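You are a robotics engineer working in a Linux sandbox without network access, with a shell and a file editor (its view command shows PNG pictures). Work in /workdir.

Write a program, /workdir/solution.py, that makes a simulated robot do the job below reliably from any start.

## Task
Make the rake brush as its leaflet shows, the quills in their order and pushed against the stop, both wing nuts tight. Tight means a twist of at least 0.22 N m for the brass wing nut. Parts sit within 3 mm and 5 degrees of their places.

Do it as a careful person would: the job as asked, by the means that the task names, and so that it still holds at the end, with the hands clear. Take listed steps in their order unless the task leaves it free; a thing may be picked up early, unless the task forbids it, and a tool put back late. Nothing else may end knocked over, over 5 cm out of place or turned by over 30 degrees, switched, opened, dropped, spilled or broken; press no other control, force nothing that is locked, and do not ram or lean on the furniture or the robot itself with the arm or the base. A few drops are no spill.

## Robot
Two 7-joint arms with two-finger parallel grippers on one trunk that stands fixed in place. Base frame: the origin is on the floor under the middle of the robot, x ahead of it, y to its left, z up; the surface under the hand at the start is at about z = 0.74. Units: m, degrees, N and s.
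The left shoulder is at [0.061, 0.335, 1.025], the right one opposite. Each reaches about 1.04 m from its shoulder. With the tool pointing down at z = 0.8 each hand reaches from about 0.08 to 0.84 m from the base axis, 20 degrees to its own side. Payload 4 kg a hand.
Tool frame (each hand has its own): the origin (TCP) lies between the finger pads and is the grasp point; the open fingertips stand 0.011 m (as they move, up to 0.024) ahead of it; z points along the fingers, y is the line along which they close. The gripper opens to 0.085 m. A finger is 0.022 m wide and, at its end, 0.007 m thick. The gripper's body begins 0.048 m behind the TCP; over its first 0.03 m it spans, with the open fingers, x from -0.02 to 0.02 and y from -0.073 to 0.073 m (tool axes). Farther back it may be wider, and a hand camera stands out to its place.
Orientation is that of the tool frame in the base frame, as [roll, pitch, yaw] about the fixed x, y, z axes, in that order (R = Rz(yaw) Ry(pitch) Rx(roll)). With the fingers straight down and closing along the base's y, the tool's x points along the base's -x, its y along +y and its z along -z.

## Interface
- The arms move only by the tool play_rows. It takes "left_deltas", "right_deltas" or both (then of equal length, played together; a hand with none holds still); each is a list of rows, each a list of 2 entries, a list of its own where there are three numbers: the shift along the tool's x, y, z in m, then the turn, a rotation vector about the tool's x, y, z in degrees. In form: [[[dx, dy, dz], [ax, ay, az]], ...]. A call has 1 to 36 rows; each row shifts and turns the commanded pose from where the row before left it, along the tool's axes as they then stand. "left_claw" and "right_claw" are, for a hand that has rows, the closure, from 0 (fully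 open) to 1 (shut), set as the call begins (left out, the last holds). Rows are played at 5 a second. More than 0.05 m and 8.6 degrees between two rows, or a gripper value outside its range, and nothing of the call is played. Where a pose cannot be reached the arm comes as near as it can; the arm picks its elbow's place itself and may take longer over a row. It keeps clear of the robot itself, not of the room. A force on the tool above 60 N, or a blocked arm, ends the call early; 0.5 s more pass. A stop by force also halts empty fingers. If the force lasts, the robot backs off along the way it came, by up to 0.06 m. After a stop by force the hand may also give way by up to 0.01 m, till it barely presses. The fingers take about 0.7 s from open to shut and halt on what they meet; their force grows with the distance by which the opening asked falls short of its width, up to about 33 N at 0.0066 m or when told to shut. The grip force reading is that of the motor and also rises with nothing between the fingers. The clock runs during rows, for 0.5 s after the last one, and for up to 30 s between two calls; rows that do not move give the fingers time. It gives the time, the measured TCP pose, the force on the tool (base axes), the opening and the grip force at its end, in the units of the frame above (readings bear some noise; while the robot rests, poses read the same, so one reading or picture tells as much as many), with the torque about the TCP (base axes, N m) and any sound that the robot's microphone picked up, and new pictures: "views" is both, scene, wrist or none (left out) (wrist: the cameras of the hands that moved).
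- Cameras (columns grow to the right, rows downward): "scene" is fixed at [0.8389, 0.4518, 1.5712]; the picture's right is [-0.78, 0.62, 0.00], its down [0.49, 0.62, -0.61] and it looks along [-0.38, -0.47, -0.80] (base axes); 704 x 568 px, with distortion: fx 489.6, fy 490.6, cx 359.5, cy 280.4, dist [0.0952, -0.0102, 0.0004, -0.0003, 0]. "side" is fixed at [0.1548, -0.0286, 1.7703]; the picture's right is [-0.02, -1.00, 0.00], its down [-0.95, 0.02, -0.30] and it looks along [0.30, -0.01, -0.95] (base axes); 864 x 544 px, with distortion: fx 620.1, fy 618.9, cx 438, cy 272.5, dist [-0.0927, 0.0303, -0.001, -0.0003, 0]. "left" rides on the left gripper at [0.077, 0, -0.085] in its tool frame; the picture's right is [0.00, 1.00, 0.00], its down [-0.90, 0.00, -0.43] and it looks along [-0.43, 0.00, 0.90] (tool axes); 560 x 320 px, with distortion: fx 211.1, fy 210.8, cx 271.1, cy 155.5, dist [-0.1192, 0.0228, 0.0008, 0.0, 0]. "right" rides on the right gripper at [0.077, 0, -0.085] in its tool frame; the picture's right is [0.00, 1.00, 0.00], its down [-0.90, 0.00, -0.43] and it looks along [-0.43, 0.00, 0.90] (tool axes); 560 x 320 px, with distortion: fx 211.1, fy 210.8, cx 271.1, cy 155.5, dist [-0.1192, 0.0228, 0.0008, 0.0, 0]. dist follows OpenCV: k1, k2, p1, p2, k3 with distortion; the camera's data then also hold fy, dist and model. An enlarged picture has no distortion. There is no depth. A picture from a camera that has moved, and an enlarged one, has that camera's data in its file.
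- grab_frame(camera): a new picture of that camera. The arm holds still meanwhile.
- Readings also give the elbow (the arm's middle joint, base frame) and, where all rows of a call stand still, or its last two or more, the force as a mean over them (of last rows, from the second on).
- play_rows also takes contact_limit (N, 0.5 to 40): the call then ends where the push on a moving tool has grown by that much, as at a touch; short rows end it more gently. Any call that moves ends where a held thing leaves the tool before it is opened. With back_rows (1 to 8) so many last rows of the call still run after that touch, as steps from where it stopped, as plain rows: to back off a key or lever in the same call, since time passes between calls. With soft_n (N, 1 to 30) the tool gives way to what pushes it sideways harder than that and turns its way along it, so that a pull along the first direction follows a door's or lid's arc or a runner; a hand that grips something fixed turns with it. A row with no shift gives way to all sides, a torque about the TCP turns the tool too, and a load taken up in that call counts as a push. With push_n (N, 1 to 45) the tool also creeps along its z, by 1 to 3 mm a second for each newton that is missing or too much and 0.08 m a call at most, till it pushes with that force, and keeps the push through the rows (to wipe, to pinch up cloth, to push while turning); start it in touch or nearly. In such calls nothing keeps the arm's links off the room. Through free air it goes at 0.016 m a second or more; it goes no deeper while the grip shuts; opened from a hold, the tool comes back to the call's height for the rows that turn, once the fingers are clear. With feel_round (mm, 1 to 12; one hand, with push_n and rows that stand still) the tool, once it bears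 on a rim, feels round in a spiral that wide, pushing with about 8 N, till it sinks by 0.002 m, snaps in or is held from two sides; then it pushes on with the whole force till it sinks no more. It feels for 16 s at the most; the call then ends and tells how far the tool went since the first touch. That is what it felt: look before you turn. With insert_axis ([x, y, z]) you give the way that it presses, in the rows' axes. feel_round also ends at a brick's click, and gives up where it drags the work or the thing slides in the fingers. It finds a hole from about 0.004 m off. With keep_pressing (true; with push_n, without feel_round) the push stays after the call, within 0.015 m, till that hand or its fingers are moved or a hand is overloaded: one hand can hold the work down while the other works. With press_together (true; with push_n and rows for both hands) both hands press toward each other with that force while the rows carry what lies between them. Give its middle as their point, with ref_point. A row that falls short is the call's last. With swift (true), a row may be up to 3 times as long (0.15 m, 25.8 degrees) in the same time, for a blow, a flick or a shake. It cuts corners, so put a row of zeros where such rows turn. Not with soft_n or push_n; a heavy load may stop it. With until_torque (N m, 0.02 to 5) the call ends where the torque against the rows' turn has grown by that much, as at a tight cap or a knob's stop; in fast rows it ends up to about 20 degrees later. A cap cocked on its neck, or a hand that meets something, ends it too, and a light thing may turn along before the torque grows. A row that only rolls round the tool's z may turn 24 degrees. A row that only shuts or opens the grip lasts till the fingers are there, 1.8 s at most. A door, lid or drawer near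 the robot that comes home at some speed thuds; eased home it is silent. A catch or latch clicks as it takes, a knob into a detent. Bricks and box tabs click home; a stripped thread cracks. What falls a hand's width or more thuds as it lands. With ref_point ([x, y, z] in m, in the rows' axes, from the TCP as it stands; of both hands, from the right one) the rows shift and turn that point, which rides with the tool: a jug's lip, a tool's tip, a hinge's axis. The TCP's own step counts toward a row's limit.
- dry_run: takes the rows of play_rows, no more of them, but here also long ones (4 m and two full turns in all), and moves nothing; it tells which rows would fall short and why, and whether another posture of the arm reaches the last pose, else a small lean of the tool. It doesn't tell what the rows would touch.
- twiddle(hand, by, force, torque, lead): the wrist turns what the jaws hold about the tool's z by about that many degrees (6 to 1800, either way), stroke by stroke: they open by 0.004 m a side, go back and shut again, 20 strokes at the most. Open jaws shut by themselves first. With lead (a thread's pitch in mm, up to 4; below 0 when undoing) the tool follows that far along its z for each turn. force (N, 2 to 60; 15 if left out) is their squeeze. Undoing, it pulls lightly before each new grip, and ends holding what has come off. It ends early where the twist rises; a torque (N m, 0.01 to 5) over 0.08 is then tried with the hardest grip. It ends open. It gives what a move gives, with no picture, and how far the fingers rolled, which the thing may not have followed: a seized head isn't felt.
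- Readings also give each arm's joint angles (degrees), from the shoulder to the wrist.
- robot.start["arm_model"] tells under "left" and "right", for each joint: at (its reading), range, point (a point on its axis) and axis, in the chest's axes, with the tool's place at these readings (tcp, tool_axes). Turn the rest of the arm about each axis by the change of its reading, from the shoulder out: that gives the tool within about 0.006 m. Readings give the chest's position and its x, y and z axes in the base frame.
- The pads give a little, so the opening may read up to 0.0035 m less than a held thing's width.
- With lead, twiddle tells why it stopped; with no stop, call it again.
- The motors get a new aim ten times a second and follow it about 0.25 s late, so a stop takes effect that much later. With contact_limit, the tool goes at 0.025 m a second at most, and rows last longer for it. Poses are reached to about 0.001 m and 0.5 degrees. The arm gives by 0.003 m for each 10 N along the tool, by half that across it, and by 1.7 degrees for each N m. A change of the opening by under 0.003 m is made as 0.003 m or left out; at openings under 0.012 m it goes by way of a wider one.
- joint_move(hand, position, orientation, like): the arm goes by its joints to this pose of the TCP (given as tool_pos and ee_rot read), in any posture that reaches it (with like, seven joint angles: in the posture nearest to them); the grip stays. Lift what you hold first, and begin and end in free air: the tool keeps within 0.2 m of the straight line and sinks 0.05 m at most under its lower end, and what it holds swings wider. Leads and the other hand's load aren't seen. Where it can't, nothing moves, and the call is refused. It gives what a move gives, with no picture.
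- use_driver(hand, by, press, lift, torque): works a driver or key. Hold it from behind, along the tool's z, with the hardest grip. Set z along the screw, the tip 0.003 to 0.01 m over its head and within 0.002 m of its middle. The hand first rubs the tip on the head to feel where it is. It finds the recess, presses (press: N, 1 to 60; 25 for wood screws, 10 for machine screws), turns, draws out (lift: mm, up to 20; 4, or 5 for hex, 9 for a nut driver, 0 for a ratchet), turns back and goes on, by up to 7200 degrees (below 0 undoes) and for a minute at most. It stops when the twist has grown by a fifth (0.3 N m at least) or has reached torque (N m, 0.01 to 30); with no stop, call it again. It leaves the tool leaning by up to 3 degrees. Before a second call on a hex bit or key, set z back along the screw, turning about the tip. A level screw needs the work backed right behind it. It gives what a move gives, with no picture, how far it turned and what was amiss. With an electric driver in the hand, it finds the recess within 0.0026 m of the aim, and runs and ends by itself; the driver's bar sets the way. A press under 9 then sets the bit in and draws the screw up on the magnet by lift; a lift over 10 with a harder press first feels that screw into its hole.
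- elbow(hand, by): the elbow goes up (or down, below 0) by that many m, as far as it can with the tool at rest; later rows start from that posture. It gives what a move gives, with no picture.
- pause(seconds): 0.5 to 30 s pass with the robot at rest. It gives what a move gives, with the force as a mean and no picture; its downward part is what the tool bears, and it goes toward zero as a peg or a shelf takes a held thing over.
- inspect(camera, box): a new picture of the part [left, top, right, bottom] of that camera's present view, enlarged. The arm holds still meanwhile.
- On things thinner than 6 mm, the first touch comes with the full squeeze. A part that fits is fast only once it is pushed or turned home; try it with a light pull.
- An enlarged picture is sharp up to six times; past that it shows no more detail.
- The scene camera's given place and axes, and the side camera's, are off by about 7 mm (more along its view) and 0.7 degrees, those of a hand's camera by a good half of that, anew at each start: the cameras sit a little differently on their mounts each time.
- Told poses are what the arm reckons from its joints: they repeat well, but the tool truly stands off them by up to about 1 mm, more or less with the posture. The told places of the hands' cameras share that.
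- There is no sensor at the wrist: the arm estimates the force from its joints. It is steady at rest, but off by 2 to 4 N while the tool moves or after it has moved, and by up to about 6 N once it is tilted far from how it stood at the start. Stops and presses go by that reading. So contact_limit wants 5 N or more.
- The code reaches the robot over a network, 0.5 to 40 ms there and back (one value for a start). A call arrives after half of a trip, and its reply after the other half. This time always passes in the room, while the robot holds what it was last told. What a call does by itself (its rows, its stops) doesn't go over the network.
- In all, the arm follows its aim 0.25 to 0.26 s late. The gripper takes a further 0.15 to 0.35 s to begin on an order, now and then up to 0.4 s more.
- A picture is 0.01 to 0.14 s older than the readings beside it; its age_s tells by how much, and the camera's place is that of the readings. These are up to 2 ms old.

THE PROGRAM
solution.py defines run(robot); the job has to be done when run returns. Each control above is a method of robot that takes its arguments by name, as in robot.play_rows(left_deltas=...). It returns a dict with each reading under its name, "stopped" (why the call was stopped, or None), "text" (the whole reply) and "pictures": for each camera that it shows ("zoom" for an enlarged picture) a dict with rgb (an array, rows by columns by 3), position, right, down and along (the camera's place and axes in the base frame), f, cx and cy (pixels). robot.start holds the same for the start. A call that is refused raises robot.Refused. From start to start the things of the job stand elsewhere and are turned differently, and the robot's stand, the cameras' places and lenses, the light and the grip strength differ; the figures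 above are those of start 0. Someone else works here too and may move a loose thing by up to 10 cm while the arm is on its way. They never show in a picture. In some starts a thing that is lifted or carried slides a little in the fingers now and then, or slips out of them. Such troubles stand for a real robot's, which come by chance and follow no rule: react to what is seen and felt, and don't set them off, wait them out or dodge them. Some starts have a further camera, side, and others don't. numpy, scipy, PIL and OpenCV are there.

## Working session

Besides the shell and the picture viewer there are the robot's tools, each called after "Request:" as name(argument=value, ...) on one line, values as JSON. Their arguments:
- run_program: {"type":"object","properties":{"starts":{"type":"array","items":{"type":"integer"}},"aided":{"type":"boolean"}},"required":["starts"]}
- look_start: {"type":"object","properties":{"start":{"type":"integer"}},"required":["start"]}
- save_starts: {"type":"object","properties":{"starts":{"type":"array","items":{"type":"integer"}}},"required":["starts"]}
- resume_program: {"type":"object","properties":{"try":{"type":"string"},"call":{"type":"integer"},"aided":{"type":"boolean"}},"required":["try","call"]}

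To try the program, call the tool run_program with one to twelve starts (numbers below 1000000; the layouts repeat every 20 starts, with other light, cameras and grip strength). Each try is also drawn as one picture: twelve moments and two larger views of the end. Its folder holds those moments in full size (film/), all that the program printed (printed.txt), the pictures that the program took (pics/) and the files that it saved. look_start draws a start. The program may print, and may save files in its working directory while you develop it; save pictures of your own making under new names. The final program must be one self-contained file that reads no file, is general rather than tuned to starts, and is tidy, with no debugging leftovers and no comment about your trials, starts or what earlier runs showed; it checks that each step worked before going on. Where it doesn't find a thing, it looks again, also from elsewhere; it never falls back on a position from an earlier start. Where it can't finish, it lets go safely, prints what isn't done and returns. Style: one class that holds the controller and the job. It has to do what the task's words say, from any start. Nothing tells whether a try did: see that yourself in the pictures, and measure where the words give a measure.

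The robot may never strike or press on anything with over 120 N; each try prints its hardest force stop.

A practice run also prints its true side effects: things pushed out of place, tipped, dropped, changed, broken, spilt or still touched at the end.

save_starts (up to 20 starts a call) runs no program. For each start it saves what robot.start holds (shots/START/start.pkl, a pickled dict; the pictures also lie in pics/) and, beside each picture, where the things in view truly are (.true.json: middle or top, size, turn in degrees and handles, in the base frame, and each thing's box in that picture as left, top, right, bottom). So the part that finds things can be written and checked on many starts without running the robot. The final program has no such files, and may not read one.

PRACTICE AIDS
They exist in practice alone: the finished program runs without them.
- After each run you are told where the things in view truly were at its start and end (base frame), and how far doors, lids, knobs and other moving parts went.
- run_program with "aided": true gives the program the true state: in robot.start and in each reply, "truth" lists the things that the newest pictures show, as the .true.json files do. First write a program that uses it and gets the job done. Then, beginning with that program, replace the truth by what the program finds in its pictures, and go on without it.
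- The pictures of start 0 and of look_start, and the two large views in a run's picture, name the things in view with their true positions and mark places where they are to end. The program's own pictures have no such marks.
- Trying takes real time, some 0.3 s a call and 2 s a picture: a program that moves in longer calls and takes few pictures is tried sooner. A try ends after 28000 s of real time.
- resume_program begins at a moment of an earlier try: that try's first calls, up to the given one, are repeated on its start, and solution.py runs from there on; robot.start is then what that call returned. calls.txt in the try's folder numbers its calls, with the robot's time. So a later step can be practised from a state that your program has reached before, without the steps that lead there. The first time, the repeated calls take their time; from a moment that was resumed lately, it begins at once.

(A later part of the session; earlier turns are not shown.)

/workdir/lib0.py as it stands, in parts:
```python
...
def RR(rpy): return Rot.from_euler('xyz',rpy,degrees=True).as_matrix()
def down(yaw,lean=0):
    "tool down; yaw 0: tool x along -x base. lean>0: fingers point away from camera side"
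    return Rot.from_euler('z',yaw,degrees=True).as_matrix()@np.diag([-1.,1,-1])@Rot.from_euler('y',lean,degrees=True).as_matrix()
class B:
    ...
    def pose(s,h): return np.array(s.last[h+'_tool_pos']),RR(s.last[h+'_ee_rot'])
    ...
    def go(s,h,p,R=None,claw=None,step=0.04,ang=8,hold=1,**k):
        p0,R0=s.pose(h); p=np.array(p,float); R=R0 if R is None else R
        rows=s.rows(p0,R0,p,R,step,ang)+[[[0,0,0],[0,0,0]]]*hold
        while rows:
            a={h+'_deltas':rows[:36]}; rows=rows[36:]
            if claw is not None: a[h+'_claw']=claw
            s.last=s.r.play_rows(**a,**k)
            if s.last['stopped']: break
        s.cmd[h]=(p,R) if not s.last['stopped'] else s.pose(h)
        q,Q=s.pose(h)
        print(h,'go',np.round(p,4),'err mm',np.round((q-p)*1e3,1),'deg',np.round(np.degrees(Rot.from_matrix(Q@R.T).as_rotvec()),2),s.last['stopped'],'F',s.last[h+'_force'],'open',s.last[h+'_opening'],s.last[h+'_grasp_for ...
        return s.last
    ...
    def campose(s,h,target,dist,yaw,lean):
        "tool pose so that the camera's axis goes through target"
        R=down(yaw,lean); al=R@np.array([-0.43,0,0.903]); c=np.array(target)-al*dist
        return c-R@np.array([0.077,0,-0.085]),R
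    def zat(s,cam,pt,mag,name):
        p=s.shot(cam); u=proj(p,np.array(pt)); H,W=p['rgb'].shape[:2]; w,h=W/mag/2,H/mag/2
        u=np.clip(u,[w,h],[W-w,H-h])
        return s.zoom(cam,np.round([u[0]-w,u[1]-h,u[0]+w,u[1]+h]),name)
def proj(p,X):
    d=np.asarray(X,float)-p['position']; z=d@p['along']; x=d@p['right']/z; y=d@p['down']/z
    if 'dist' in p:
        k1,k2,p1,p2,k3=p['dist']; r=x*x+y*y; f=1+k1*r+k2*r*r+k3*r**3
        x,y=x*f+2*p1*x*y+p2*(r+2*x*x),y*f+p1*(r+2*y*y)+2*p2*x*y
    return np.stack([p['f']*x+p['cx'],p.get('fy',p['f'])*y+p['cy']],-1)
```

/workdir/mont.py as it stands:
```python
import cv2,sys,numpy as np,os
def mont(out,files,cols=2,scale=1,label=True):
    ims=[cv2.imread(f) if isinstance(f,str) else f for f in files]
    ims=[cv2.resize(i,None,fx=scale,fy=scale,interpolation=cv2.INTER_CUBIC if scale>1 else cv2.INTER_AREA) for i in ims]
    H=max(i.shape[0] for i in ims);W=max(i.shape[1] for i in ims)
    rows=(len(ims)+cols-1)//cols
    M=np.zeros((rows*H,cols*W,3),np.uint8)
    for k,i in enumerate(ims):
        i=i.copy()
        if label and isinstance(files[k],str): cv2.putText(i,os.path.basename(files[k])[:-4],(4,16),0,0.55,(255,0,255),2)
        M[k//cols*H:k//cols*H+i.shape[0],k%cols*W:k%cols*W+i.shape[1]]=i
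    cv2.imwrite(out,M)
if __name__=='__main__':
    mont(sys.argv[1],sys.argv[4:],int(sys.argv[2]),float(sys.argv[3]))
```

```bash
cd /workdir; R=$(ls -d runs/* | tail -1); cat $R/printed.txt | cut -c1-400| grep -v '^right go \[ 0.4   -0.13   0.772' | head -90;  python3 mont.py v/a.png 3 1.2 $R/side*.png $R/front*.png
```

```text
left go [0.4 0.3 1.1] err mm [-0.3 -0.1  0.6] deg [-0.1 -0.   0.1] None F [-1.8, -0.4, -1.4] open 0.0853 0.1 t 1.8
right go [ 0.4  -0.15  1.  ] err mm [-0.2  0.1  0.4] deg [-0.1 -0.2 -0. ] None F [-1.1, -0.1, 0.0] open 0.0853 0.1 t 3.3
left go [0.4  0.15 1.12] err mm [ 0.3  0.2 -0.5] deg [-0.2   0.13 -0.17] None F [0.0, 1.6, -2.0] open 0.0853 0.1 t 7.8
[0.3997, -0.1499, 1.0004] [180.0, 0.1, -180.0] 8.5
[0.3997, -0.1499, 1.0004] [180.0, 0.1, -180.0] 9.2
[0.3997, -0.1499, 1.0004] [180.0, 0.1, -180.0] 9.9
[0.3997, -0.1499, 1.0004] [180.0, 0.1, -180.0] 10.9
[0.3997, -0.1499, 1.0004] [180.0, 0.1, -180.0] 11.8
[0.3982, -0.1493, 1.0001] [180.0, 0.1, 179.7] 12.7
[0.3982, -0.1495, 1.0001] [180.0, 0.1, 179.5] 13.6
clock: 13.6
left_tool_pos: [0.4002, 0.1507, 1.1195]
left_ee_rot: [-179.7, 65.2, 90.2]
left_force: [0.0, 1.6, -2.0]
left_ft_torque: [-0.4, -0.05, -0.36]
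left_opening: 0.0853
left_grasp_force: 0.0
left_joint angles: [-24.8, 100.6, -165.1, 111.6, 68.0, 97.4, 175.4]
left_elbow: [0.428, 0.5198, 0.949]
right_tool_pos: [0.3982, -0.1495, 1.0001]
right_ee_rot: [180.0, 0.1, 179.5]
right_force: [-0.2, -0.3, -0.2]
right_ft_torque: [0.19, 0.12, 0.13]
right_opening: 0.0853
right_grasp_force: 0.0
right_joint angles: [-17.9, 25.4, -65.2, 99.0, 24.3, 71.3, 126.3]
right_elbow: [0.224, -0.3921, 1.407]
right joints allow a turn about the tool's z of: [330.0, -90.0]
chest position: [-0.0001, 0.0001, 1.0248]
chest axes: [[1.0, 0.0, 0.0], [0.0, 1.0, 0.0], [0.0, 0.0, 1.0]]
right go [ 0.4  -0.15  1.  ] err mm [ 0.3 -1.1  0.3] deg [ 0.  -0.1 -0. ] None F [0.4, 0.6, 0.2] open 0.0853 0.0 t 14.7
right go [ 0.4  -0.15  1.  ] err mm [ 0.3  1.  -0.6] deg [ 0.3  0.3 -0. ] None F [-1.8, -0.1, -0.5] open 0.0 27.2 t 16.7
right go [ 0.4  -0.15  1.  ] err mm [-0.5 -0.9  0.6] deg [-0.2  0.1  0.3] None F [-0.7, -0.9, -0.2] open 0.0 26.3 t 20.0
[-3.9, 17.7, -41.3, 99.1, 12.7, 68.1, 49.4]
right go [ 0.4  -0.15  1.  ] err mm [0.1 0.1 0.5] deg [-0.2  0.1 -0.2] None F [-1.0, -0.5, -1.1] open 0.0128 0.1 t 22.0
right go [ 0.4  -0.15  1.  ] err mm [ 0.3  0.2 -0.7] deg [ 0.2 -0.2 -0.2] None F [-0.8, 0.4, 0.0] open 0.0208 0.1 t 23.9
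right go [ 0.4  -0.15  1.  ] err mm [0.4 0.1 0.4] deg [-0.2  0.1  0.3] None F [-1.1, 0.4, -0.2] open 0.034 0.0 t 25.9
right go [ 0.4  -0.15  1.  ] err mm [-0.4 -0.4  0.1] deg [ 0.2 -0.2 -0.2] None F [-2.1, 0.2, -0.8] open 0.0508 0.0 t 27.8
right go [ 0.4  -0.15  1.  ] err mm [-0.2  0.   0. ] deg [ 0.  -0.1  0.1] None F [-0.5, -0.8, 0.5] open 0.0848 0.0 t 29.8
left go [0.35 0.4  1.05] err mm [0.2 0.2 1.4] deg [ 0.3 -0.2  0.1] None F [-1.8, -0.2, 0.0] open 0.0853 0.1 t 33.3
right go [ 0.4  -0.13  0.8 ] err mm [-0.6 -0.5 -0.9] deg [-0.2  0.3  0. ] None F [0.4, 0.2, -0.1] open 0.0848 0.1 t 36.5
right go [ 0.4   -0.13   0.745] err mm [0.4 0.  6.3] deg [-0.1  0.1 -0.1] stopped in row 25 (right hand): the force on the tool changed by as much as was asked; the commanded pose now lies on the row's line, as far along as the tool got F [-0.4, -1.0, 0.7] open 0.0848 0.0 t 43.8
TOUCH 0 0.0848 [0.4005, -0.1299, 0.7513] [-0.5, -0.9, 0.6] [0.02, 0.15, 0.21]
right go [ 0.4   -0.13   0.745] err mm [-0.1  0.1 11.9] deg [-0.1  0.1 -0.1] stopped in row 18 (right hand): the force on the tool changed by as much as was asked; the commanded pose now lies on the row's line, as far along as the tool got F [-0.4, -0.6, 1.1] open 0.068 0.1 t 50.9
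TOUCH 0.2 0.068 [0.4, -0.1298, 0.7569] [-0.3, -0.4, 0.7] [0.15, 0.15, 0.15]
right go [ 0.4   -0.13   0.745] err mm [-0.3 -0.3 15.8] deg [-0.  -0.1 -0. ] stopped in row 14 (right hand): the force on the tool changed by as much as was asked; the commanded pose now lies on the row's line, as far along as the tool got F [-0.5, -0.1, 0.7] open 0.0508 0.1 t 57.1
TOUCH 0.4 0.0508 [0.3997, -0.1303, 0.7608] [-0.6, -0.2, 0.1] [0.11, 0.28, 0.3]
right go [ 0.4   -0.13   0.745] err mm [ 0.3  0.5 17. ] deg [-0.  0. -0.] stopped in row 12 (right hand): the force on the tool changed by as much as was asked; the commanded pose now lies on the row's line, as far along as the tool got F [-1.1, -0.4, 0.7] open 0.0428 0.1 t 63.0
TOUCH 0.5 0.0428 [0.4003, -0.1295, 0.762] [-1.1, -0.4, 0.2] [0.15, 0.01, 0.18]
right go [ 0.4   -0.13   0.745] err mm [ 0.1 -0.3 18.3] deg [-0.  0. -0.] stopped in row 11 (right hand): the force on the tool changed by as much as was asked; the commanded pose now lies on the row's line, as far along as the tool got F [-2.2, -0.4, 1.3] open 0.034 0.1 t 68.6
TOUCH 0.6 0.034 [0.4002, -0.1302, 0.7633] [-2.1, -0.6, 0.9] [0.03, -0.17, 0.29]
right go [ 0.4   -0.13   0.745] err mm [-0.1  0.  18.7] deg [-0.  0. -0.] stopped in row 12 (right hand): the force on the tool changed by as much as was asked; the commanded pose now lies on the row's line, as far along as the tool got F [-1.1, -0.5, 1.0] open 0.026 0.1 t 74.4
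TOUCH 0.7 0.026 [0.3999, -0.13, 0.7638] [-1.2, -0.4, 0.2] [0.02, -0.03, 0.27]
right go [ 0.4   -0.13   0.745] err mm [ 0.  -0.1 19.1] deg [-0.  0. -0.] stopped in row 10 (right hand): the force on the tool changed by as much as was asked; the commanded pose now lies on the row's line, as far along as the tool got F [-0.5, 0.2, 0.8] open 0.0168 0.0 t 79.8
TOUCH 0.8 0.0168 [0.4001, -0.1301, 0.7642] [-0.6, 0.3, 0.4] [0.04, 0.06, 0.16]
right go [ 0.4   -0.13   0.745] err mm [-0.2  0.3 19.3] deg [-0.  0. -0.] stopped in row 11 (right hand): the force on the tool changed by as much as was asked; the commanded pose now lies on the row's line, as far along as the tool got F [-0.9, 0.1, 0.5] open 0.008 0.0 t 85.4
TOUCH 0.9 0.008 [0.3998, -0.1298, 0.7643] [-1.0, 0.1, 0.1] [0.14, 0.14, 0.11]
right go [ 0.4   -0.13   0.745] err mm [-0.4 -0.1 18.8] deg [-0.  0. -0.] stopped in row 11 (right hand): the force on the tool changed by as much as was asked; the commanded pose now lies on the row's line, as far along as the tool got F [-0.1, -0.4, 2.0] open 0.0 25.5 t 91.0
TOUCH 1 0.0 [0.3996, -0.1302, 0.7638] [0.1, -0.4, 1.7] [0.1, 0.43, 0.08]
clock: 91.0
left_tool_pos: [0.3502, 0.3999, 1.0514]
left_ee_rot: [179.7, 0.2, 180.0]
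left_force: [-0.2, 0.7, 0.0]
left_ft_torque: [-0.22, 0.15, 0.0]
left_opening: 0.0853
left_grasp_force: 0.1
left_joint angles: [-70.0, 50.7, -118.7, 105.1, 44.2, 101.3, 129.8]
left_elbow: [0.1559, 0.638, 1.295]
right_tool_pos: [0.3996, -0.1301, 0.7638]
right_ee_rot: [-180.0, 0.0, 180.0]
right_force: [-0.1, -0.4, 2.0]
right_ft_torque: [0.09, 0.38, 0.08]
right_opening: 0.0
right_grasp_force: 25.5
right_joint angles: [0.8, 47.7, -44.2, 115.3, 53.6, 40.0, 99.9]
right_elbow: [0.3679, -0.333, 1.3111]
right joints allow a turn about the tool's z of: [360.0, -90.0]
chest position: [-0.0001, 0.0001, 1.0248]
chest axes: [[1.0, 0.0, 0.0], [0.0, 1.0, 0.0], [0.0, 0.0, 1.0]]
stopped in row 11 (right hand): the force on the tool changed by as much as was asked; the commanded pose now lies on the row's line, as far along as the tool got
right go [ 0.4  -0.13  0.85] err mm [ 0.1  0.1 -0.1] deg [-0.  -0.1 -0. ] None F [-1.1, 0.2, -0.1] open 0.0 25.6 t 93.3
{'stopped': None, 'text': 'every row is in reach', 'every row is in reach': '', 'pictures': {}}
{'stopped': None, 'text': 'every row is in reach', 'every row is in reach': '', 'pictures': {}}
```

View /workdir/v/a.png

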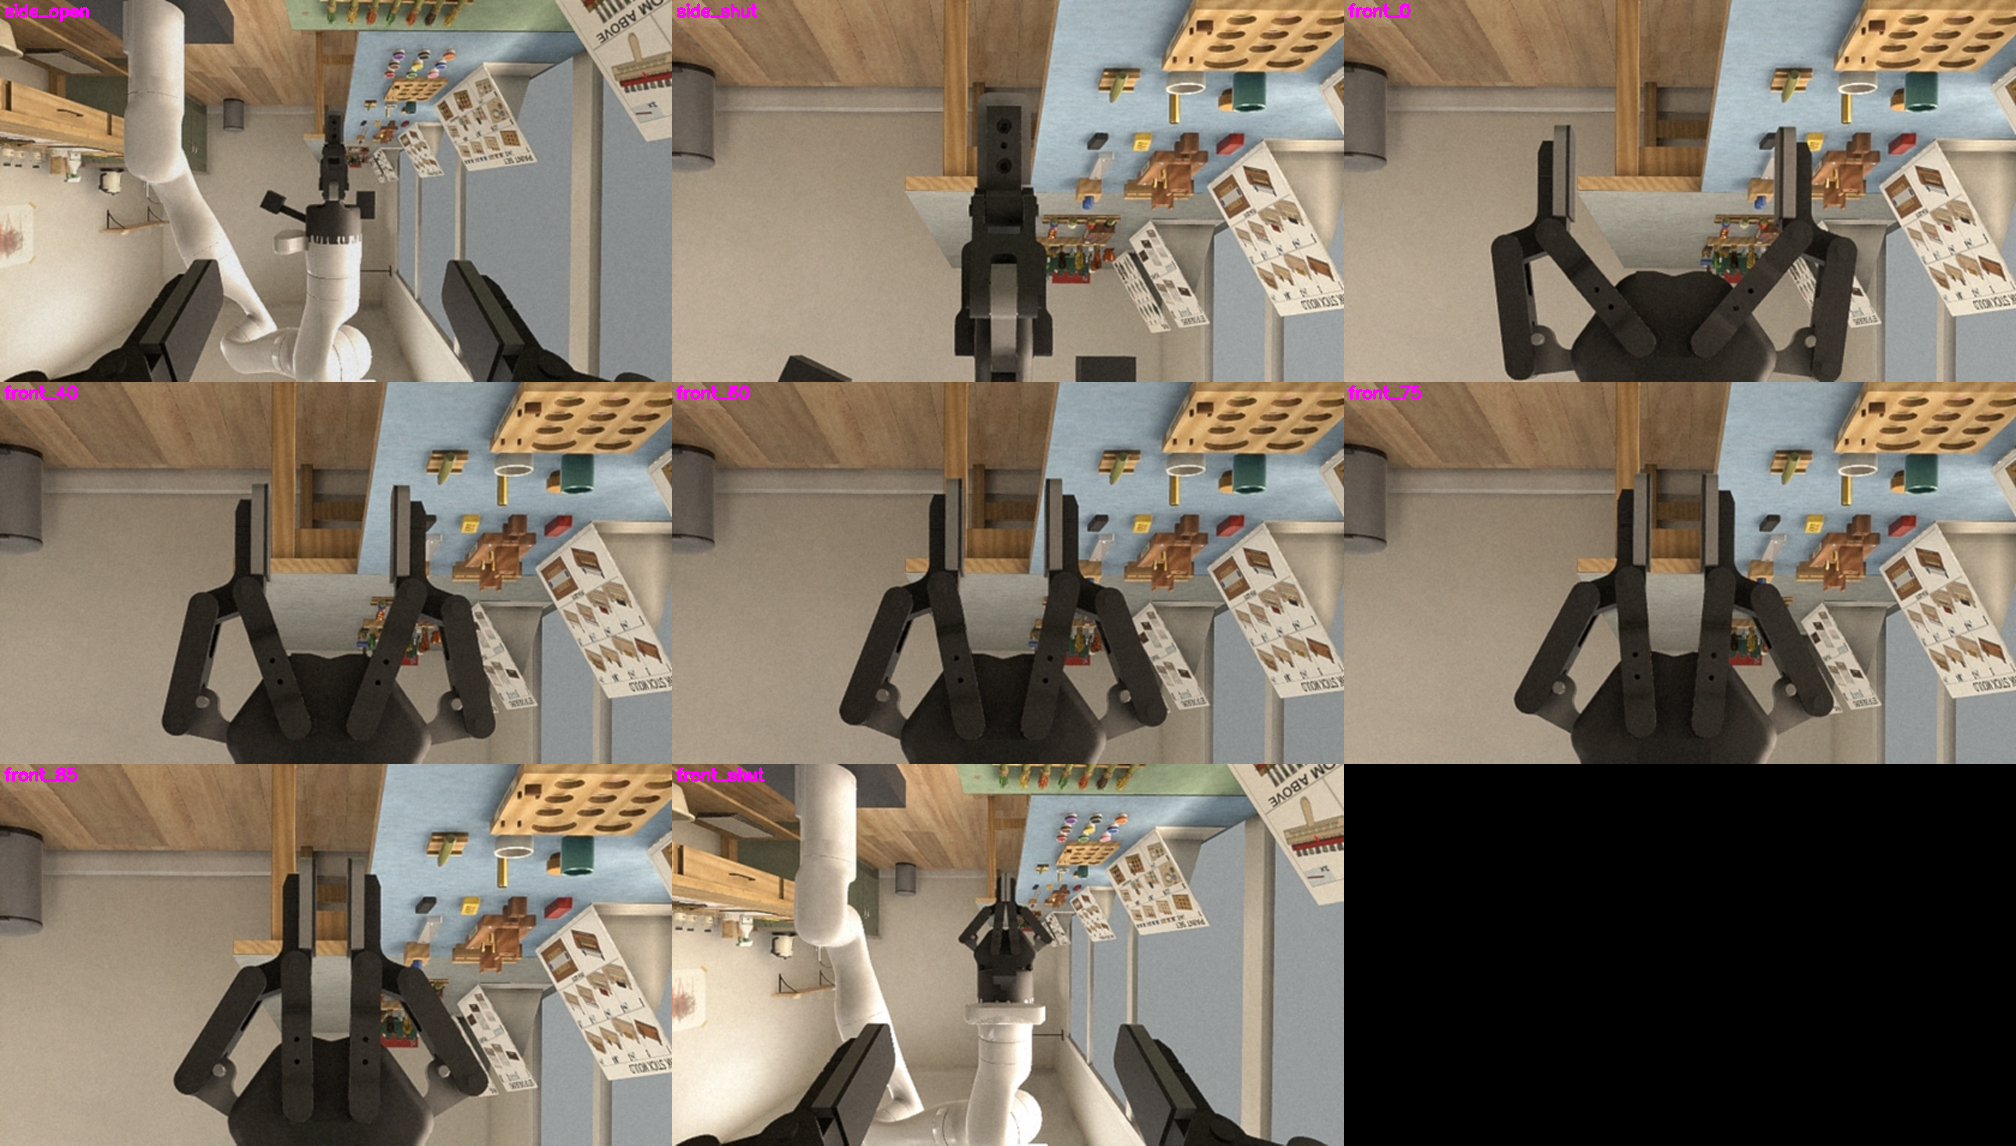

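```bash
cd /workdir; cat > ortho0.py <<'E'
import numpy as np,cv2,pickle
from lib0 import proj,RR
def load(f): return pickle.load(open(f,'rb'))
def plane_img(p,O,U,V,ur,vr,res,grid=None):
    u=np.arange(ur[0],ur[1],res);v=np.arange(vr[0],vr[1],res)
    X=np.array(O)+u[None,:,None]*np.array(U)+v[:,None,None]*np.array(V)
    m=proj(p,X).astype(np.float32)
    im=cv2.remap(p['rgb'],m[...,0],m[...,1],cv2.INTER_CUBIC)[...,::-1].copy()
    if grid:
        for a in np.arange(np.ceil(ur[0]/grid),ur[1]/grid):
            x=int(round((a*grid-ur[0])/res)); im[::3,x:x+1]=(255,255,0); cv2.putText(im,'%g'%round(a*grid*1e3,1),(x+2,10),0,0.35,(0,0,255),1)
        for a in np.arange(np.ceil(vr[0]/grid),vr[1]/grid):
            y=int(round((a*grid-vr[0])/res)); im[y:y+1,::3]=(255,255,0); cv2.putText(im,'%g'%round(a*grid*1e3,1),(2,y-2),0,0.35,(0,0,255),1)
    return im
E
python3 -c "
from ortho0 import *
from mont import mont
R='runs/004_start0/'
o=[]
for n,ax in(('side_open',0),('front_shut',1)):
    p=load(R+n+'.pkl');T=np.array(p['last']['right_tool_pos']);Q=RR(p['last']['right_ee_rot'])
    o.append(plane_img(p,T,Q[:,ax],Q[:,2],(-.12,.14),(-.26,.04),0.0005,0.02))
for n,ax in(('side_shut',0),('front_75',1)):
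    p=load(R+n+'.pkl');T=np.array(p['last']['right_tool_pos']);Q=RR(p['last']['right_ee_rot'])
    o.append(plane_img(p,T+(Q[:,0]*-0.011*np.sign(Q[1,0])*-1 if ax else 0),Q[:,ax],Q[:,2],(-.05,.054),(-.08,.04),0.0002,0.01))
mont('v/a.png',o,4)
R='runs/003_start0/'
o=[]
p=load(R+'nutA_top.pkl'); a=np.radians(81);U=np.array([np.cos(a),np.sin(a),0]);V=np.array([np.sin(a),-np.cos(a),0])
o.append(plane_img(p,[0.34,-0.024,0.748],U,V,(-.025,.025),(-.018,.018),0.00006,0.005))
p=load(R+'quill_top2.pkl'); a=np.radians(88);U=np.array([np.cos(a),np.sin(a),0]);V=np.array([np.sin(a),-np.cos(a),0])
o.append(plane_img(p,[0.434,-0.281,0.752],U,V,(-.07,.07),(-.05,.05),0.00016,0.01))
mont('v/b.png',o,2)
"
```

```text
(no output)
```

View /workdir/v/a.png

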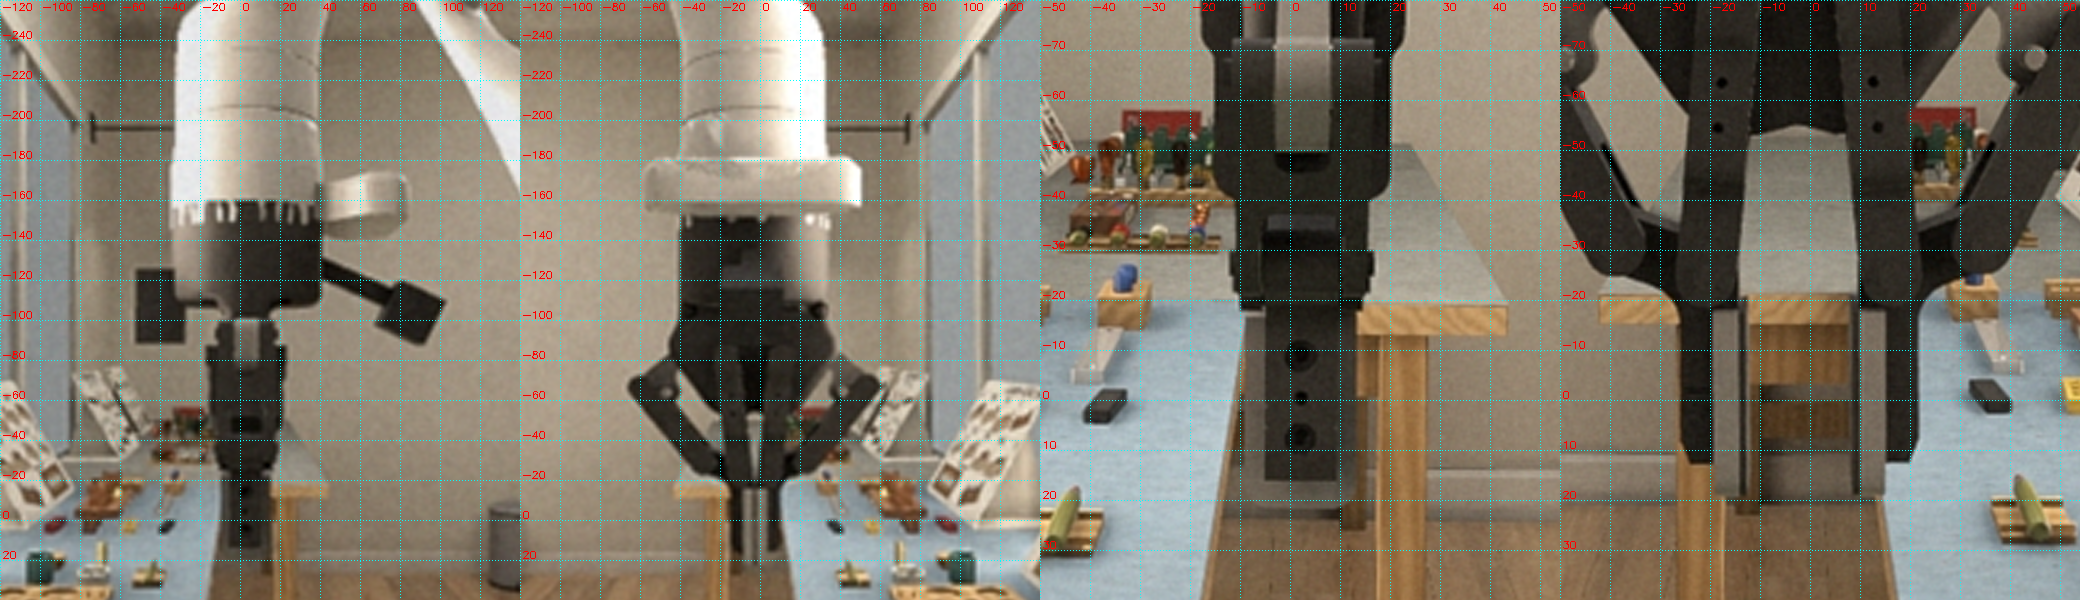

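View /workdir/v/b.png

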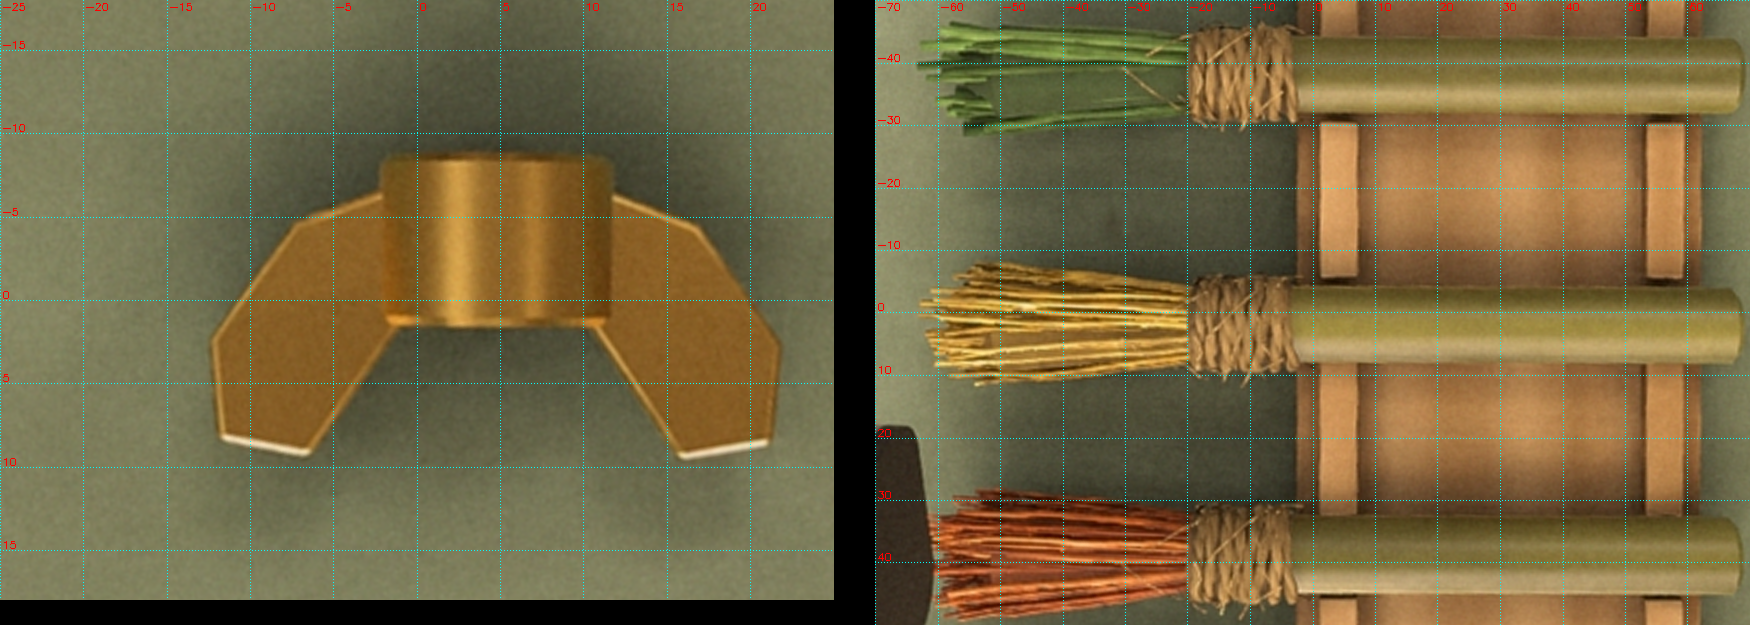

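```bash
cd /workdir; sed -i "s/p0,R0=s.pose(h); p=np.array/p0,R0=s.cmd[h]; p=np.array/" lib0.py; cp lib0.py solution.py; cat >> solution.py <<'E'
Z=[[0,0,0],[0,0,0]]
def run(robot):
    b=B(robot); rng=np.random.default_rng(0)
    b.go('left',[0.35,0.40,1.05],down(0))
    P=np.array([0.52,-0.03,0.83]); R0=down(-10)
    b.go('right',P,R0)
    def path(pts,hold,tag):
        rows=[];p0,R=b.cmd['right']
        for p in pts:
            rows+=b.rows(p0,R,p,R,0.02); p0=p
        b.last=robot.play_rows(right_deltas=rows+[Z]*hold); b.cmd['right']=(p0,R)
        q,Q=b.pose('right')
        print(tag,np.round((p0-P)*1e3,1),'err',np.round((q-p0)*1e3,1),np.round(np.degrees(Rot.from_matrix(Q@R.T).as_rotvec()),2),b.last['right_joint angles'])
    for i in range(8):
        d=rng.normal(size=3); d*=0.02/np.linalg.norm(d)
        path([P+d,P],0,'rand')
        if i<3: path([P],5,'  wait')
    for i in range(8):
        d=rng.uniform(-1,1,3)*[0.001,0.001,0]
        path([P+[0,0,0.01],P+d],1,'vert')
    for i in range(8):
        d=rng.uniform(-1,1,3)*[0.001,0.001,0]
        path([P+[0.003,0.003,0.004],P+d],1,'diag')
    path([P+[0.02,0,0],P],1,'reset')
    for i in range(10):
        path([P+[0,0.0002*(i+1),0]],1,'creep y')
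    for i in range(10):
        path([P+[0.0002*(i+1),0.002,0]],1,'creep x')
    T=[0.54,-0.03,0.752]
    k=0
    for h in('right','left'):
        for d,yaw,lean,mag in [(0.25,-10,25,2),(0.25,-100,25,1.3),(0.25,-190,25,2),(0.22,-190,0,2),(0.22,-100,0,1.5),(0.22,-10,0,2),(0.35,-10,25,2.5),(0.16,-10,25,1.4)]:
            p,R=b.campose(h,T,d,yaw,lean)
            if abs(yaw-getattr(b,'yaw',0))>120: b.go(h,p,down((yaw+b.yaw)/2,lean))
            b.yaw=yaw
            b.go(h,p,R,hold=2); b.zat(h,T,mag,'pad_%s%d'%(h,k)); k+=1
        if h=='right': b.go('right',[0.35,-0.40,1.05],down(0)); b.yaw=0
    for name,t,d,yaw,lean,mag in [('cork_top',[0.481,0.167,0.758],0.25,-85,25,2.2),('cork_hole',[0.381,0.158,0.758],0.15,-85,25,6),('cork_obl',[0.381,0.158,0.758],0.17,-85,-10,6),
           ('bar_top',[0.612,0.309,0.752],0.25,-87,25,2.2),('bar_hole',[0.512,0.304,0.752],0.15,-87,25,6),('bar_obl',[0.512,0.304,0.752],0.17,-87,-10,6),('stud',[0.56,0.068,0.775],0.17,-90,-15,6)]:
        p,R=b.campose('left',t,d,yaw,lean); b.go('left',p,R,hold=2); b.zat('left',t,mag,name)
E
```

```text
(no output)
```

Request:
run_program(starts=[0])

```text
start 0: the program ran to its end; ended at 120 s after 120 calls; force stops 0; side effects: none; picture: runs/005_start0/film.png
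truly, at the start (base frame, m): rake brush paddle middle [0.496, -0.022, 0.764], turned -100.0 degrees; pine needle quill middle [0.471, -0.282, 0.752], turned -2.0 degrees; flax quill middle [0.622, -0.287, 0.752], turned -2.0 degrees; iris leaf quill middle [0.395, -0.28, 0.752], turned -2.0 degrees; coconut fibre quill middle [0.584, -0.286, 0.752], turned -2.0 degrees; iris leaf quill middle [0.508, -0.284, 0.752], turned -2.0 degrees; flax quill middle [0.434, -0.281, 0.752], turned 178.0 degrees; pine needle quill middle [0.548, -0.285, 0.752], turned 178.0 degrees; cork strip middle [0.481, 0.167, 0.755], turned 5.0 degrees; red clamp bar middle [0.612, 0.309, 0.746], turned -177.0 degrees; brass wing nut middle [0.345, 0.052, 0.747], turned 160.0 degrees; brass wing nut middle [0.34, -0.024, 0.747], turned 81.0 degrees; quill rest middle [0.51, -0.257, 0.745], turned -92.0 degrees; bar rest middle [0.479, 0.194, 0.746], turned -85.0 degrees; purple paint pan middle [0.557, -0.498, 0.748], turned -90.0 degrees; black paint pan middle [0.619, -0.498, 0.748], turned -90.0 degrees
truly, at the end (base frame, m): rake brush paddle middle [0.496, -0.022, 0.764], turned -100.0 degrees; pine needle quill middle [0.471, -0.282, 0.752], turned -2.0 degrees; flax quill middle [0.622, -0.287, 0.752], turned -2.0 degrees; iris leaf quill middle [0.395, -0.28, 0.752], turned -2.0 degrees; coconut fibre quill middle [0.584, -0.286, 0.752], turned -2.0 degrees; iris leaf quill middle [0.508, -0.284, 0.752], turned -2.0 degrees; flax quill middle [0.434, -0.281, 0.752], turned 178.0 degrees; pine needle quill middle [0.548, -0.285, 0.752], turned 178.0 degrees; cork strip middle [0.481, 0.167, 0.755], turned 5.0 degrees; red clamp bar middle [0.612, 0.309, 0.746], turned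 -177.0 degrees; brass wing nut middle [0.345, 0.052, 0.747], turned 160.0 degrees; brass wing nut middle [0.34, -0.024, 0.747], turned 81.0 degrees; quill rest middle [0.51, -0.257, 0.745], turned -92.0 degrees; bar rest middle [0.479, 0.194, 0.746], turned -85.0 degrees; rake brush leaflet middle [0.795, -0.012, 0.873], turned -81.0 degrees; purple paint pan middle [0.557, -0.498, 0.748], turned -90.0 degrees
 t 75.8
right go [ 0.5706 -0.0354  0.9925] err mm [-3.  -0.1 -8.6] deg [-0.26 -1.98 -0.34] None F [-1.0, 0.8, -0.2] open 0.0853 0.1 t 77.7
right go [ 0.5721 -0.0357  0.8024] err mm [ 1.7 -1.2 -8.6] deg [-0.15 -1.9  -0.18] None F [-1.1, 0.2, 1.1] open 0.0853 0.1 t 79.6
right go [ 0.35 -0.4   1.05] err mm [ -6.3   0.8 -14.3] deg [-0.3 -1.8 -0.1] None F [0.3, 0.8, 0.0] open 0.0853 0.0 t 84.3
left go [ 0.5714 -0.0355  0.8925] err mm [-15.6  29.8  11.2] deg [-0.04 -1.92  0.88] None F [-1.6, 1.1, 0.8] open 0.0853 0.0 t 88.3
left go [ 0.5345 -0.0614  0.8925] err mm [16.6 54.2 10.1] deg [-1.56 -1.43 83.13] None F [-2.2, 1.4, 0.1] open 0.0853 0.1 t 90.1
left go [ 0.5086 -0.0245  0.8925] err mm [30.9 13.6  9.2] deg [-3.1100e+00  5.0000e-02  1.5067e+02] None F [-0.5, 1.7, -0.2] open 0.0853 0.0 t 92.0
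left go [ 0.5573 -0.0331  0.8657] err mm [-55.   53.2   7.5] deg [ -3.48   0.24 150.99] None F [0.0, 1.6, 0.9] open 0.0853 0.1 t 94.1
left go [ 0.5431 -0.0127  0.8657] err mm [-38.6   7.5   7.8] deg [ -3.28  -0.29 150.75] None F [-1.6, 2.8, 1.1] open 0.0853 0.0 t 97.5
left go [ 0.5227 -0.0269  0.8657] err mm [ 6.8 24.1  8.8] deg [-3.3400e+00 -1.1000e-01  1.5069e+02] None F [-0.6, 0.9, 0.5] open 0.0853 0.0 t 100.8
left go [ 0.5706 -0.0354  0.9925] err mm [-84.9  65.3   6.8] deg [ -3.49  -0.4  150.83] None F [0.3, 2.0, -1.0] open 0.0853 0.0 t 102.6
left go [ 0.5721 -0.0357  0.8024] err mm [-78.7  63.8   7. ] deg [ -3.49  -0.4  150.83] None F [-2.2, 2.7, 1.3] open 0.0853 0.0 t 104.5
left go [0.4838 0.1353 0.8985] err mm [  -1.1 -297.7    8.7] deg [ -3.33  -0.37 150.75] None F [-0.6, 2.6, -0.3] open 0.0853 0.0 t 107.5
left go [0.3838 0.1255 0.7984] err mm [ 195.2 -329.3   13.1] deg [-3.5200e+00 -5.0000e-02  1.5064e+02] None F [0.1, 1.8, 0.6] open 0.0853 0.1 t 109.2
left go [0.3803 0.166  0.8261] err mm [ 187.8 -389.2    1.1] deg [ -0.31  21.21 148.96] None F [-0.7, 0.1, -0.3] open 0.0853 0.1 t 110.7
left go [0.6137 0.2772 0.8925] err mm [-298.6 -462.4   10.7] deg [ -0.18  21.02 149.04] None F [0.5, 2.1, 0.3] open 0.0853 0.1 t 113.7
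left go [0.5137 0.2714 0.7924] err mm [-115.7 -526.5   19.4] deg [-7.0000e-02  2.0990e+01  1.4899e+02] None F [-0.4, 3.6, -0.6] open 0.0853 0.0 t 115.5
left go [0.5116 0.312  0.8201] err mm [-129.5 -594.9   29.9] deg [-1.4000e-01  2.1330e+01  1.4913e+02] None F [-1.5, 0.8, 1.8] open 0.0853 0.1 t 117.4
left go [0.56   0.082  0.8422] err mm [-106.3 -143.2  -34.3] deg [2.0000e-02 2.0980e+01 1.4919e+02] None F [-1.8, 2.0, 0.8] open 0.0853 0.1 t 119.6
```

```bash
cd /workdir; R=$(ls -d runs/* | tail -1); cat $R/printed.txt | cut -c1-130| head -52;  python3 mont.py v/a.png 4 0.9 $R/cork*.png $R/stud.png $R/bar*.png
```

```text
left go [0.35 0.4  1.05] err mm [ 0.4 -0.1  0.6] deg [0.  0.  0.1] None F [-0.4, -0.1, 1.8] open 0.0853 0.1 t 3.7
right go [ 0.52 -0.03  0.83] err mm [ 0.1  0.2 -0.2] deg [-0.31 -0.05 -0.  ] None F [-1.9, -0.4, 0.3] open 0.0853 0.0 t 6.0
rand [0. 0. 0.] err [-0.1  0.4 -0.6] [-0.31 -0.05  0.1 ] [10.0, 53.5, -45.2, 80.2, 40.0, 63.0, 108.1]
  wait [0. 0. 0.] err [ 0.   0.4 -0.1] [-0.21 -0.06 -0.  ] [10.0, 53.4, -45.2, 80.3, 40.0, 63.0, 108.1]
rand [0. 0. 0.] err [0.3 0.  0.3] [-0.02 -0.1   0.  ] [9.8, 53.3, -45.2, 80.4, 39.9, 62.8, 108.2]
  wait [0. 0. 0.] err [ 0.3 -0.2  0.2] [-0.02 -0.1   0.  ] [9.8, 53.3, -45.2, 80.4, 39.9, 62.8, 108.2]
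rand [0. 0. 0.] err [ 0.1 -0.5 -0.3] [-0.03 -0.2  -0.1 ] [9.8, 53.2, -45.1, 80.6, 39.9, 62.5, 108.1]
  wait [0. 0. 0.] err [-0.1 -0.1 -0.6] [-0.02 -0.1  -0.1 ] [9.9, 53.3, -45.1, 80.5, 39.9, 62.7, 108.2]
rand [0. 0. 0.] err [-0.5  0.3 -0.9] [-0.  0.  0.] [9.9, 53.4, -45.0, 80.4, 39.7, 62.7, 108.3]
rand [0. 0. 0.] err [-0.4 -0.2 -0.7] [-0.   0.  -0.1] [9.9, 53.3, -45.0, 80.5, 39.7, 62.6, 108.3]
rand [0. 0. 0.] err [-0.8  0.2 -1. ] [-0.1   0.02  0.  ] [9.5, 53.7, -46.1, 80.5, 40.7, 63.1, 107.6]
rand [0. 0. 0.] err [-0.2 -0.3  0.3] [-0.03 -0.2   0.  ] [9.4, 53.5, -46.0, 80.6, 40.6, 62.9, 107.7]
rand [0. 0. 0.] err [0.1 0.2 0.1] [-0.13 -0.18 -0.1 ] [9.6, 53.5, -45.8, 80.4, 40.5, 63.0, 107.7]
vert [ 0.2 -0.2  0. ] err [ 0.2  0.  -0.4] [-0.02 -0.1   0.  ] [9.6, 53.6, -45.8, 80.5, 40.5, 62.9, 107.8]
vert [1.  0.4 0. ] err [ 0.1 -0.3 -0.5] [-0.02 -0.1   0.  ] [9.6, 53.7, -45.7, 80.2, 40.4, 63.0, 108.0]
vert [ 0.4 -0.2  0. ] err [-0.3  0.1 -0.7] [-0.02 -0.1  -0.1 ] [9.6, 53.5, -45.7, 80.4, 40.4, 62.9, 107.9]
vert [0.4 0.1 0. ] err [-0.3  0.2 -0.2] [-0.02 -0.1  -0.1 ] [9.7, 53.5, -45.6, 80.3, 40.3, 63.0, 107.9]
vert [-0.   0.8  0. ] err [0.1 0.1 0.2] [-0.02 -0.1   0.  ] [9.8, 53.5, -45.6, 80.3, 40.2, 63.0, 107.9]
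vert [-0.3  0.1  0. ] err [-0.5  0.4 -0.4] [-0.02 -0.1  -0.1 ] [9.7, 53.4, -45.5, 80.5, 40.2, 62.8, 107.9]
vert [ 0.2 -0.3  0. ] err [-0.3 -0.1  0.1] [-0.02 -0.1   0.  ] [9.7, 53.4, -45.5, 80.5, 40.2, 62.8, 108.0]
vert [ 0.8 -0.5  0. ] err [ 0.1  0.2 -0.6] [-0.02 -0.1   0.  ] [9.7, 53.5, -45.4, 80.3, 40.1, 62.9, 108.1]
diag [-0.8  0.7  0. ] err [0.  0.4 0.1] [-0.02 -0.1  -0.1 ] [9.9, 53.3, -45.4, 80.5, 40.1, 62.8, 107.9]
diag [-0.5  0.8  0. ] err [ 0.4 -0.3 -0.2] [-0.02 -0.1   0.  ] [9.8, 53.4, -45.4, 80.4, 40.1, 62.8, 108.0]
diag [-0.3 -0.7  0. ] err [ 0.2  0.3 -0.2] [-0.02 -0.1   0.  ] [9.7, 53.4, -45.4, 80.6, 40.1, 62.7, 108.0]
diag [ 0.6 -0.5  0. ] err [ 0.  -0.6 -0.2] [-0.02 -0.1   0.  ] [9.6, 53.4, -45.3, 80.5, 40.1, 62.8, 108.2]
diag [-0.2 -0.6  0. ] err [0.1 0.2 0. ] [-0.02 -0.1  -0.1 ] [9.7, 53.3, -45.3, 80.4, 40.0, 62.8, 108.1]
diag [ 0.2 -0.4  0. ] err [ 0.  -0.2 -0.4] [-0.02 -0.1   0.  ] [9.7, 53.4, -45.3, 80.4, 40.0, 62.7, 108.2]
diag [-0.6  0.9  0. ] err [ 0.3 -0.2  0.2] [-0.02 -0.1  -0.1 ] [9.9, 53.3, -45.3, 80.5, 40.0, 62.8, 108.0]
diag [-0.8  0.3  0. ] err [0.1 0.3 0.3] [-0.02 -0.1  -0.1 ] [9.9, 53.3, -45.3, 80.5, 39.9, 62.7, 108.0]
reset [0. 0. 0.] err [ 0.1 -0.3 -0.2] [-0.02 -0.1   0.  ] [9.8, 53.3, -45.1, 80.5, 39.9, 62.7, 108.2]
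creep y [0.  0.2 0. ] err [ 0.1 -0.4 -0.4] [-0.02 -0.1   0.  ] [9.8, 53.3, -45.1, 80.5, 39.9, 62.7, 108.2]
creep y [0.  0.4 0. ] err [ 0.7 -0.  -0.4] [-0.02 -0.1   0.  ] [9.9, 53.4, -45.1, 80.2, 39.9, 62.8, 108.3]
creep y [0.  0.6 0. ] err [ 0.8 -0.3 -0.3] [-0.02 -0.1  -0.1 ] [9.9, 53.4, -45.1, 80.3, 39.9, 62.8, 108.3]
creep y [0.  0.8 0. ] err [ 0.8 -0.5 -0.3] [-0.02 -0.1  -0.1 ] [9.9, 53.4, -45.1, 80.3, 39.9, 62.8, 108.3]
creep y [0. 1. 0.] err [ 0.8 -0.7 -0.3] [-0.02 -0.1  -0.1 ] [9.9, 53.4, -45.1, 80.2, 39.8, 62.8, 108.3]
creep y [0.  1.2 0. ] err [ 0.  -0.1 -0.4] [-0.02 -0.1   0.  ] [10.0, 53.4, -45.1, 80.3, 39.8, 62.7, 108.1]
creep y [0.  1.4 0. ] err [ 0.1 -0.3 -0.4] [-0.02 -0.1  -0.1 ] [10.0, 53.4, -45.1, 80.3, 39.8, 62.7, 108.1]
creep y [0.  1.6 0. ] err [ 0.8  0.1 -0.4] [-0.02 -0.1  -0.1 ] [10.1, 53.5, -45.1, 80.1, 39.8, 62.9, 108.2]
creep y [0.  1.8 0. ] err [ 0.8 -0.1 -0.3] [-0.02 -0.1  -0.1 ] [10.1, 53.4, -45.1, 80.1, 39.8, 62.9, 108.2]
creep y [0. 2. 0.] err [ 0.8 -0.3 -0.3] [-0.02 -0.1  -0.1 ] [10.1, 53.4, -45.1, 80.1, 39.8, 62.9, 108.2]
creep x [0.2 2.  0. ] err [ 0.6 -0.3 -0.3] [-0.02 -0.1  -0.1 ] [10.1, 53.4, -45.1, 80.1, 39.8, 62.9, 108.2]
creep x [0.4 2.  0. ] err [ 0.4 -0.3 -0.3] [-0.02 -0.1  -0.1 ] [10.1, 53.4, -45.1, 80.1, 39.8, 62.9, 108.2]
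creep x [0.6 2.  0. ] err [ 0.2 -0.3 -0.3] [-0.02 -0.1  -0.1 ] [10.1, 53.4, -45.1, 80.1, 39.8, 62.9, 108.2]
creep x [0.8 2.  0. ] err [ 0.5 -0.9 -0.2] [-0.02 -0.1  -0.1 ] [10.0, 53.5, -45.1, 80.0, 39.8, 62.9, 108.3]
creep x [1. 2. 0.] err [ 0.2 -0.8 -0.4] [-0.02 -0.1  -0.1 ] [10.0, 53.5, -45.1, 80.0, 39.8, 62.9, 108.3]
creep x [1.2 2.  0. ] err [ 0.8 -0.  -0.4] [-0.02 -0.1  -0.1 ] [10.1, 53.6, -45.1, 79.8, 39.8, 63.0, 108.4]
creep x [1.4 2.  0. ] err [ 0.6 -0.1 -0.3] [-0.02 -0.1  -0.1 ] [10.1, 53.6, -45.1, 79.8, 39.8, 63.0, 108.4]
creep x [1.6 2.  0. ] err [ 0.4 -0.1 -0.3] [-0.02 -0.1  -0.1 ] [10.1, 53.6, -45.1, 79.8, 39.8, 63.0, 108.4]
creep x [1.8 2.  0. ] err [ 0.2 -0.1 -0.3] [-0.02 -0.1  -0.1 ] [10.1, 53.6, -45.1, 79.8, 39.8, 63.0, 108.4]
creep x [2. 2. 0.] err [ 0.8 -0.6 -0.3] [-0.02 -0.1  -0.1 ] [10.0, 53.6, -45.1, 79.7, 39.8, 63.0, 108.5]
right go [ 0.5714 -0.0355  0.8925] err mm [ 0.5 -0.5 -0.2] deg [-0.12 -0.18 -0.06] None F [-0.1, 0.5, -0.1] open 0.0853 0.1 t 60.6
right go [ 0.5345 -0.0614  0.8925] err mm [ 1.  -0.7  0.1] deg [-0.02 -0.09 -0.04] None F [-1.8, 0.3, 1.1] open 0.0853 0.1 t 64.0
```

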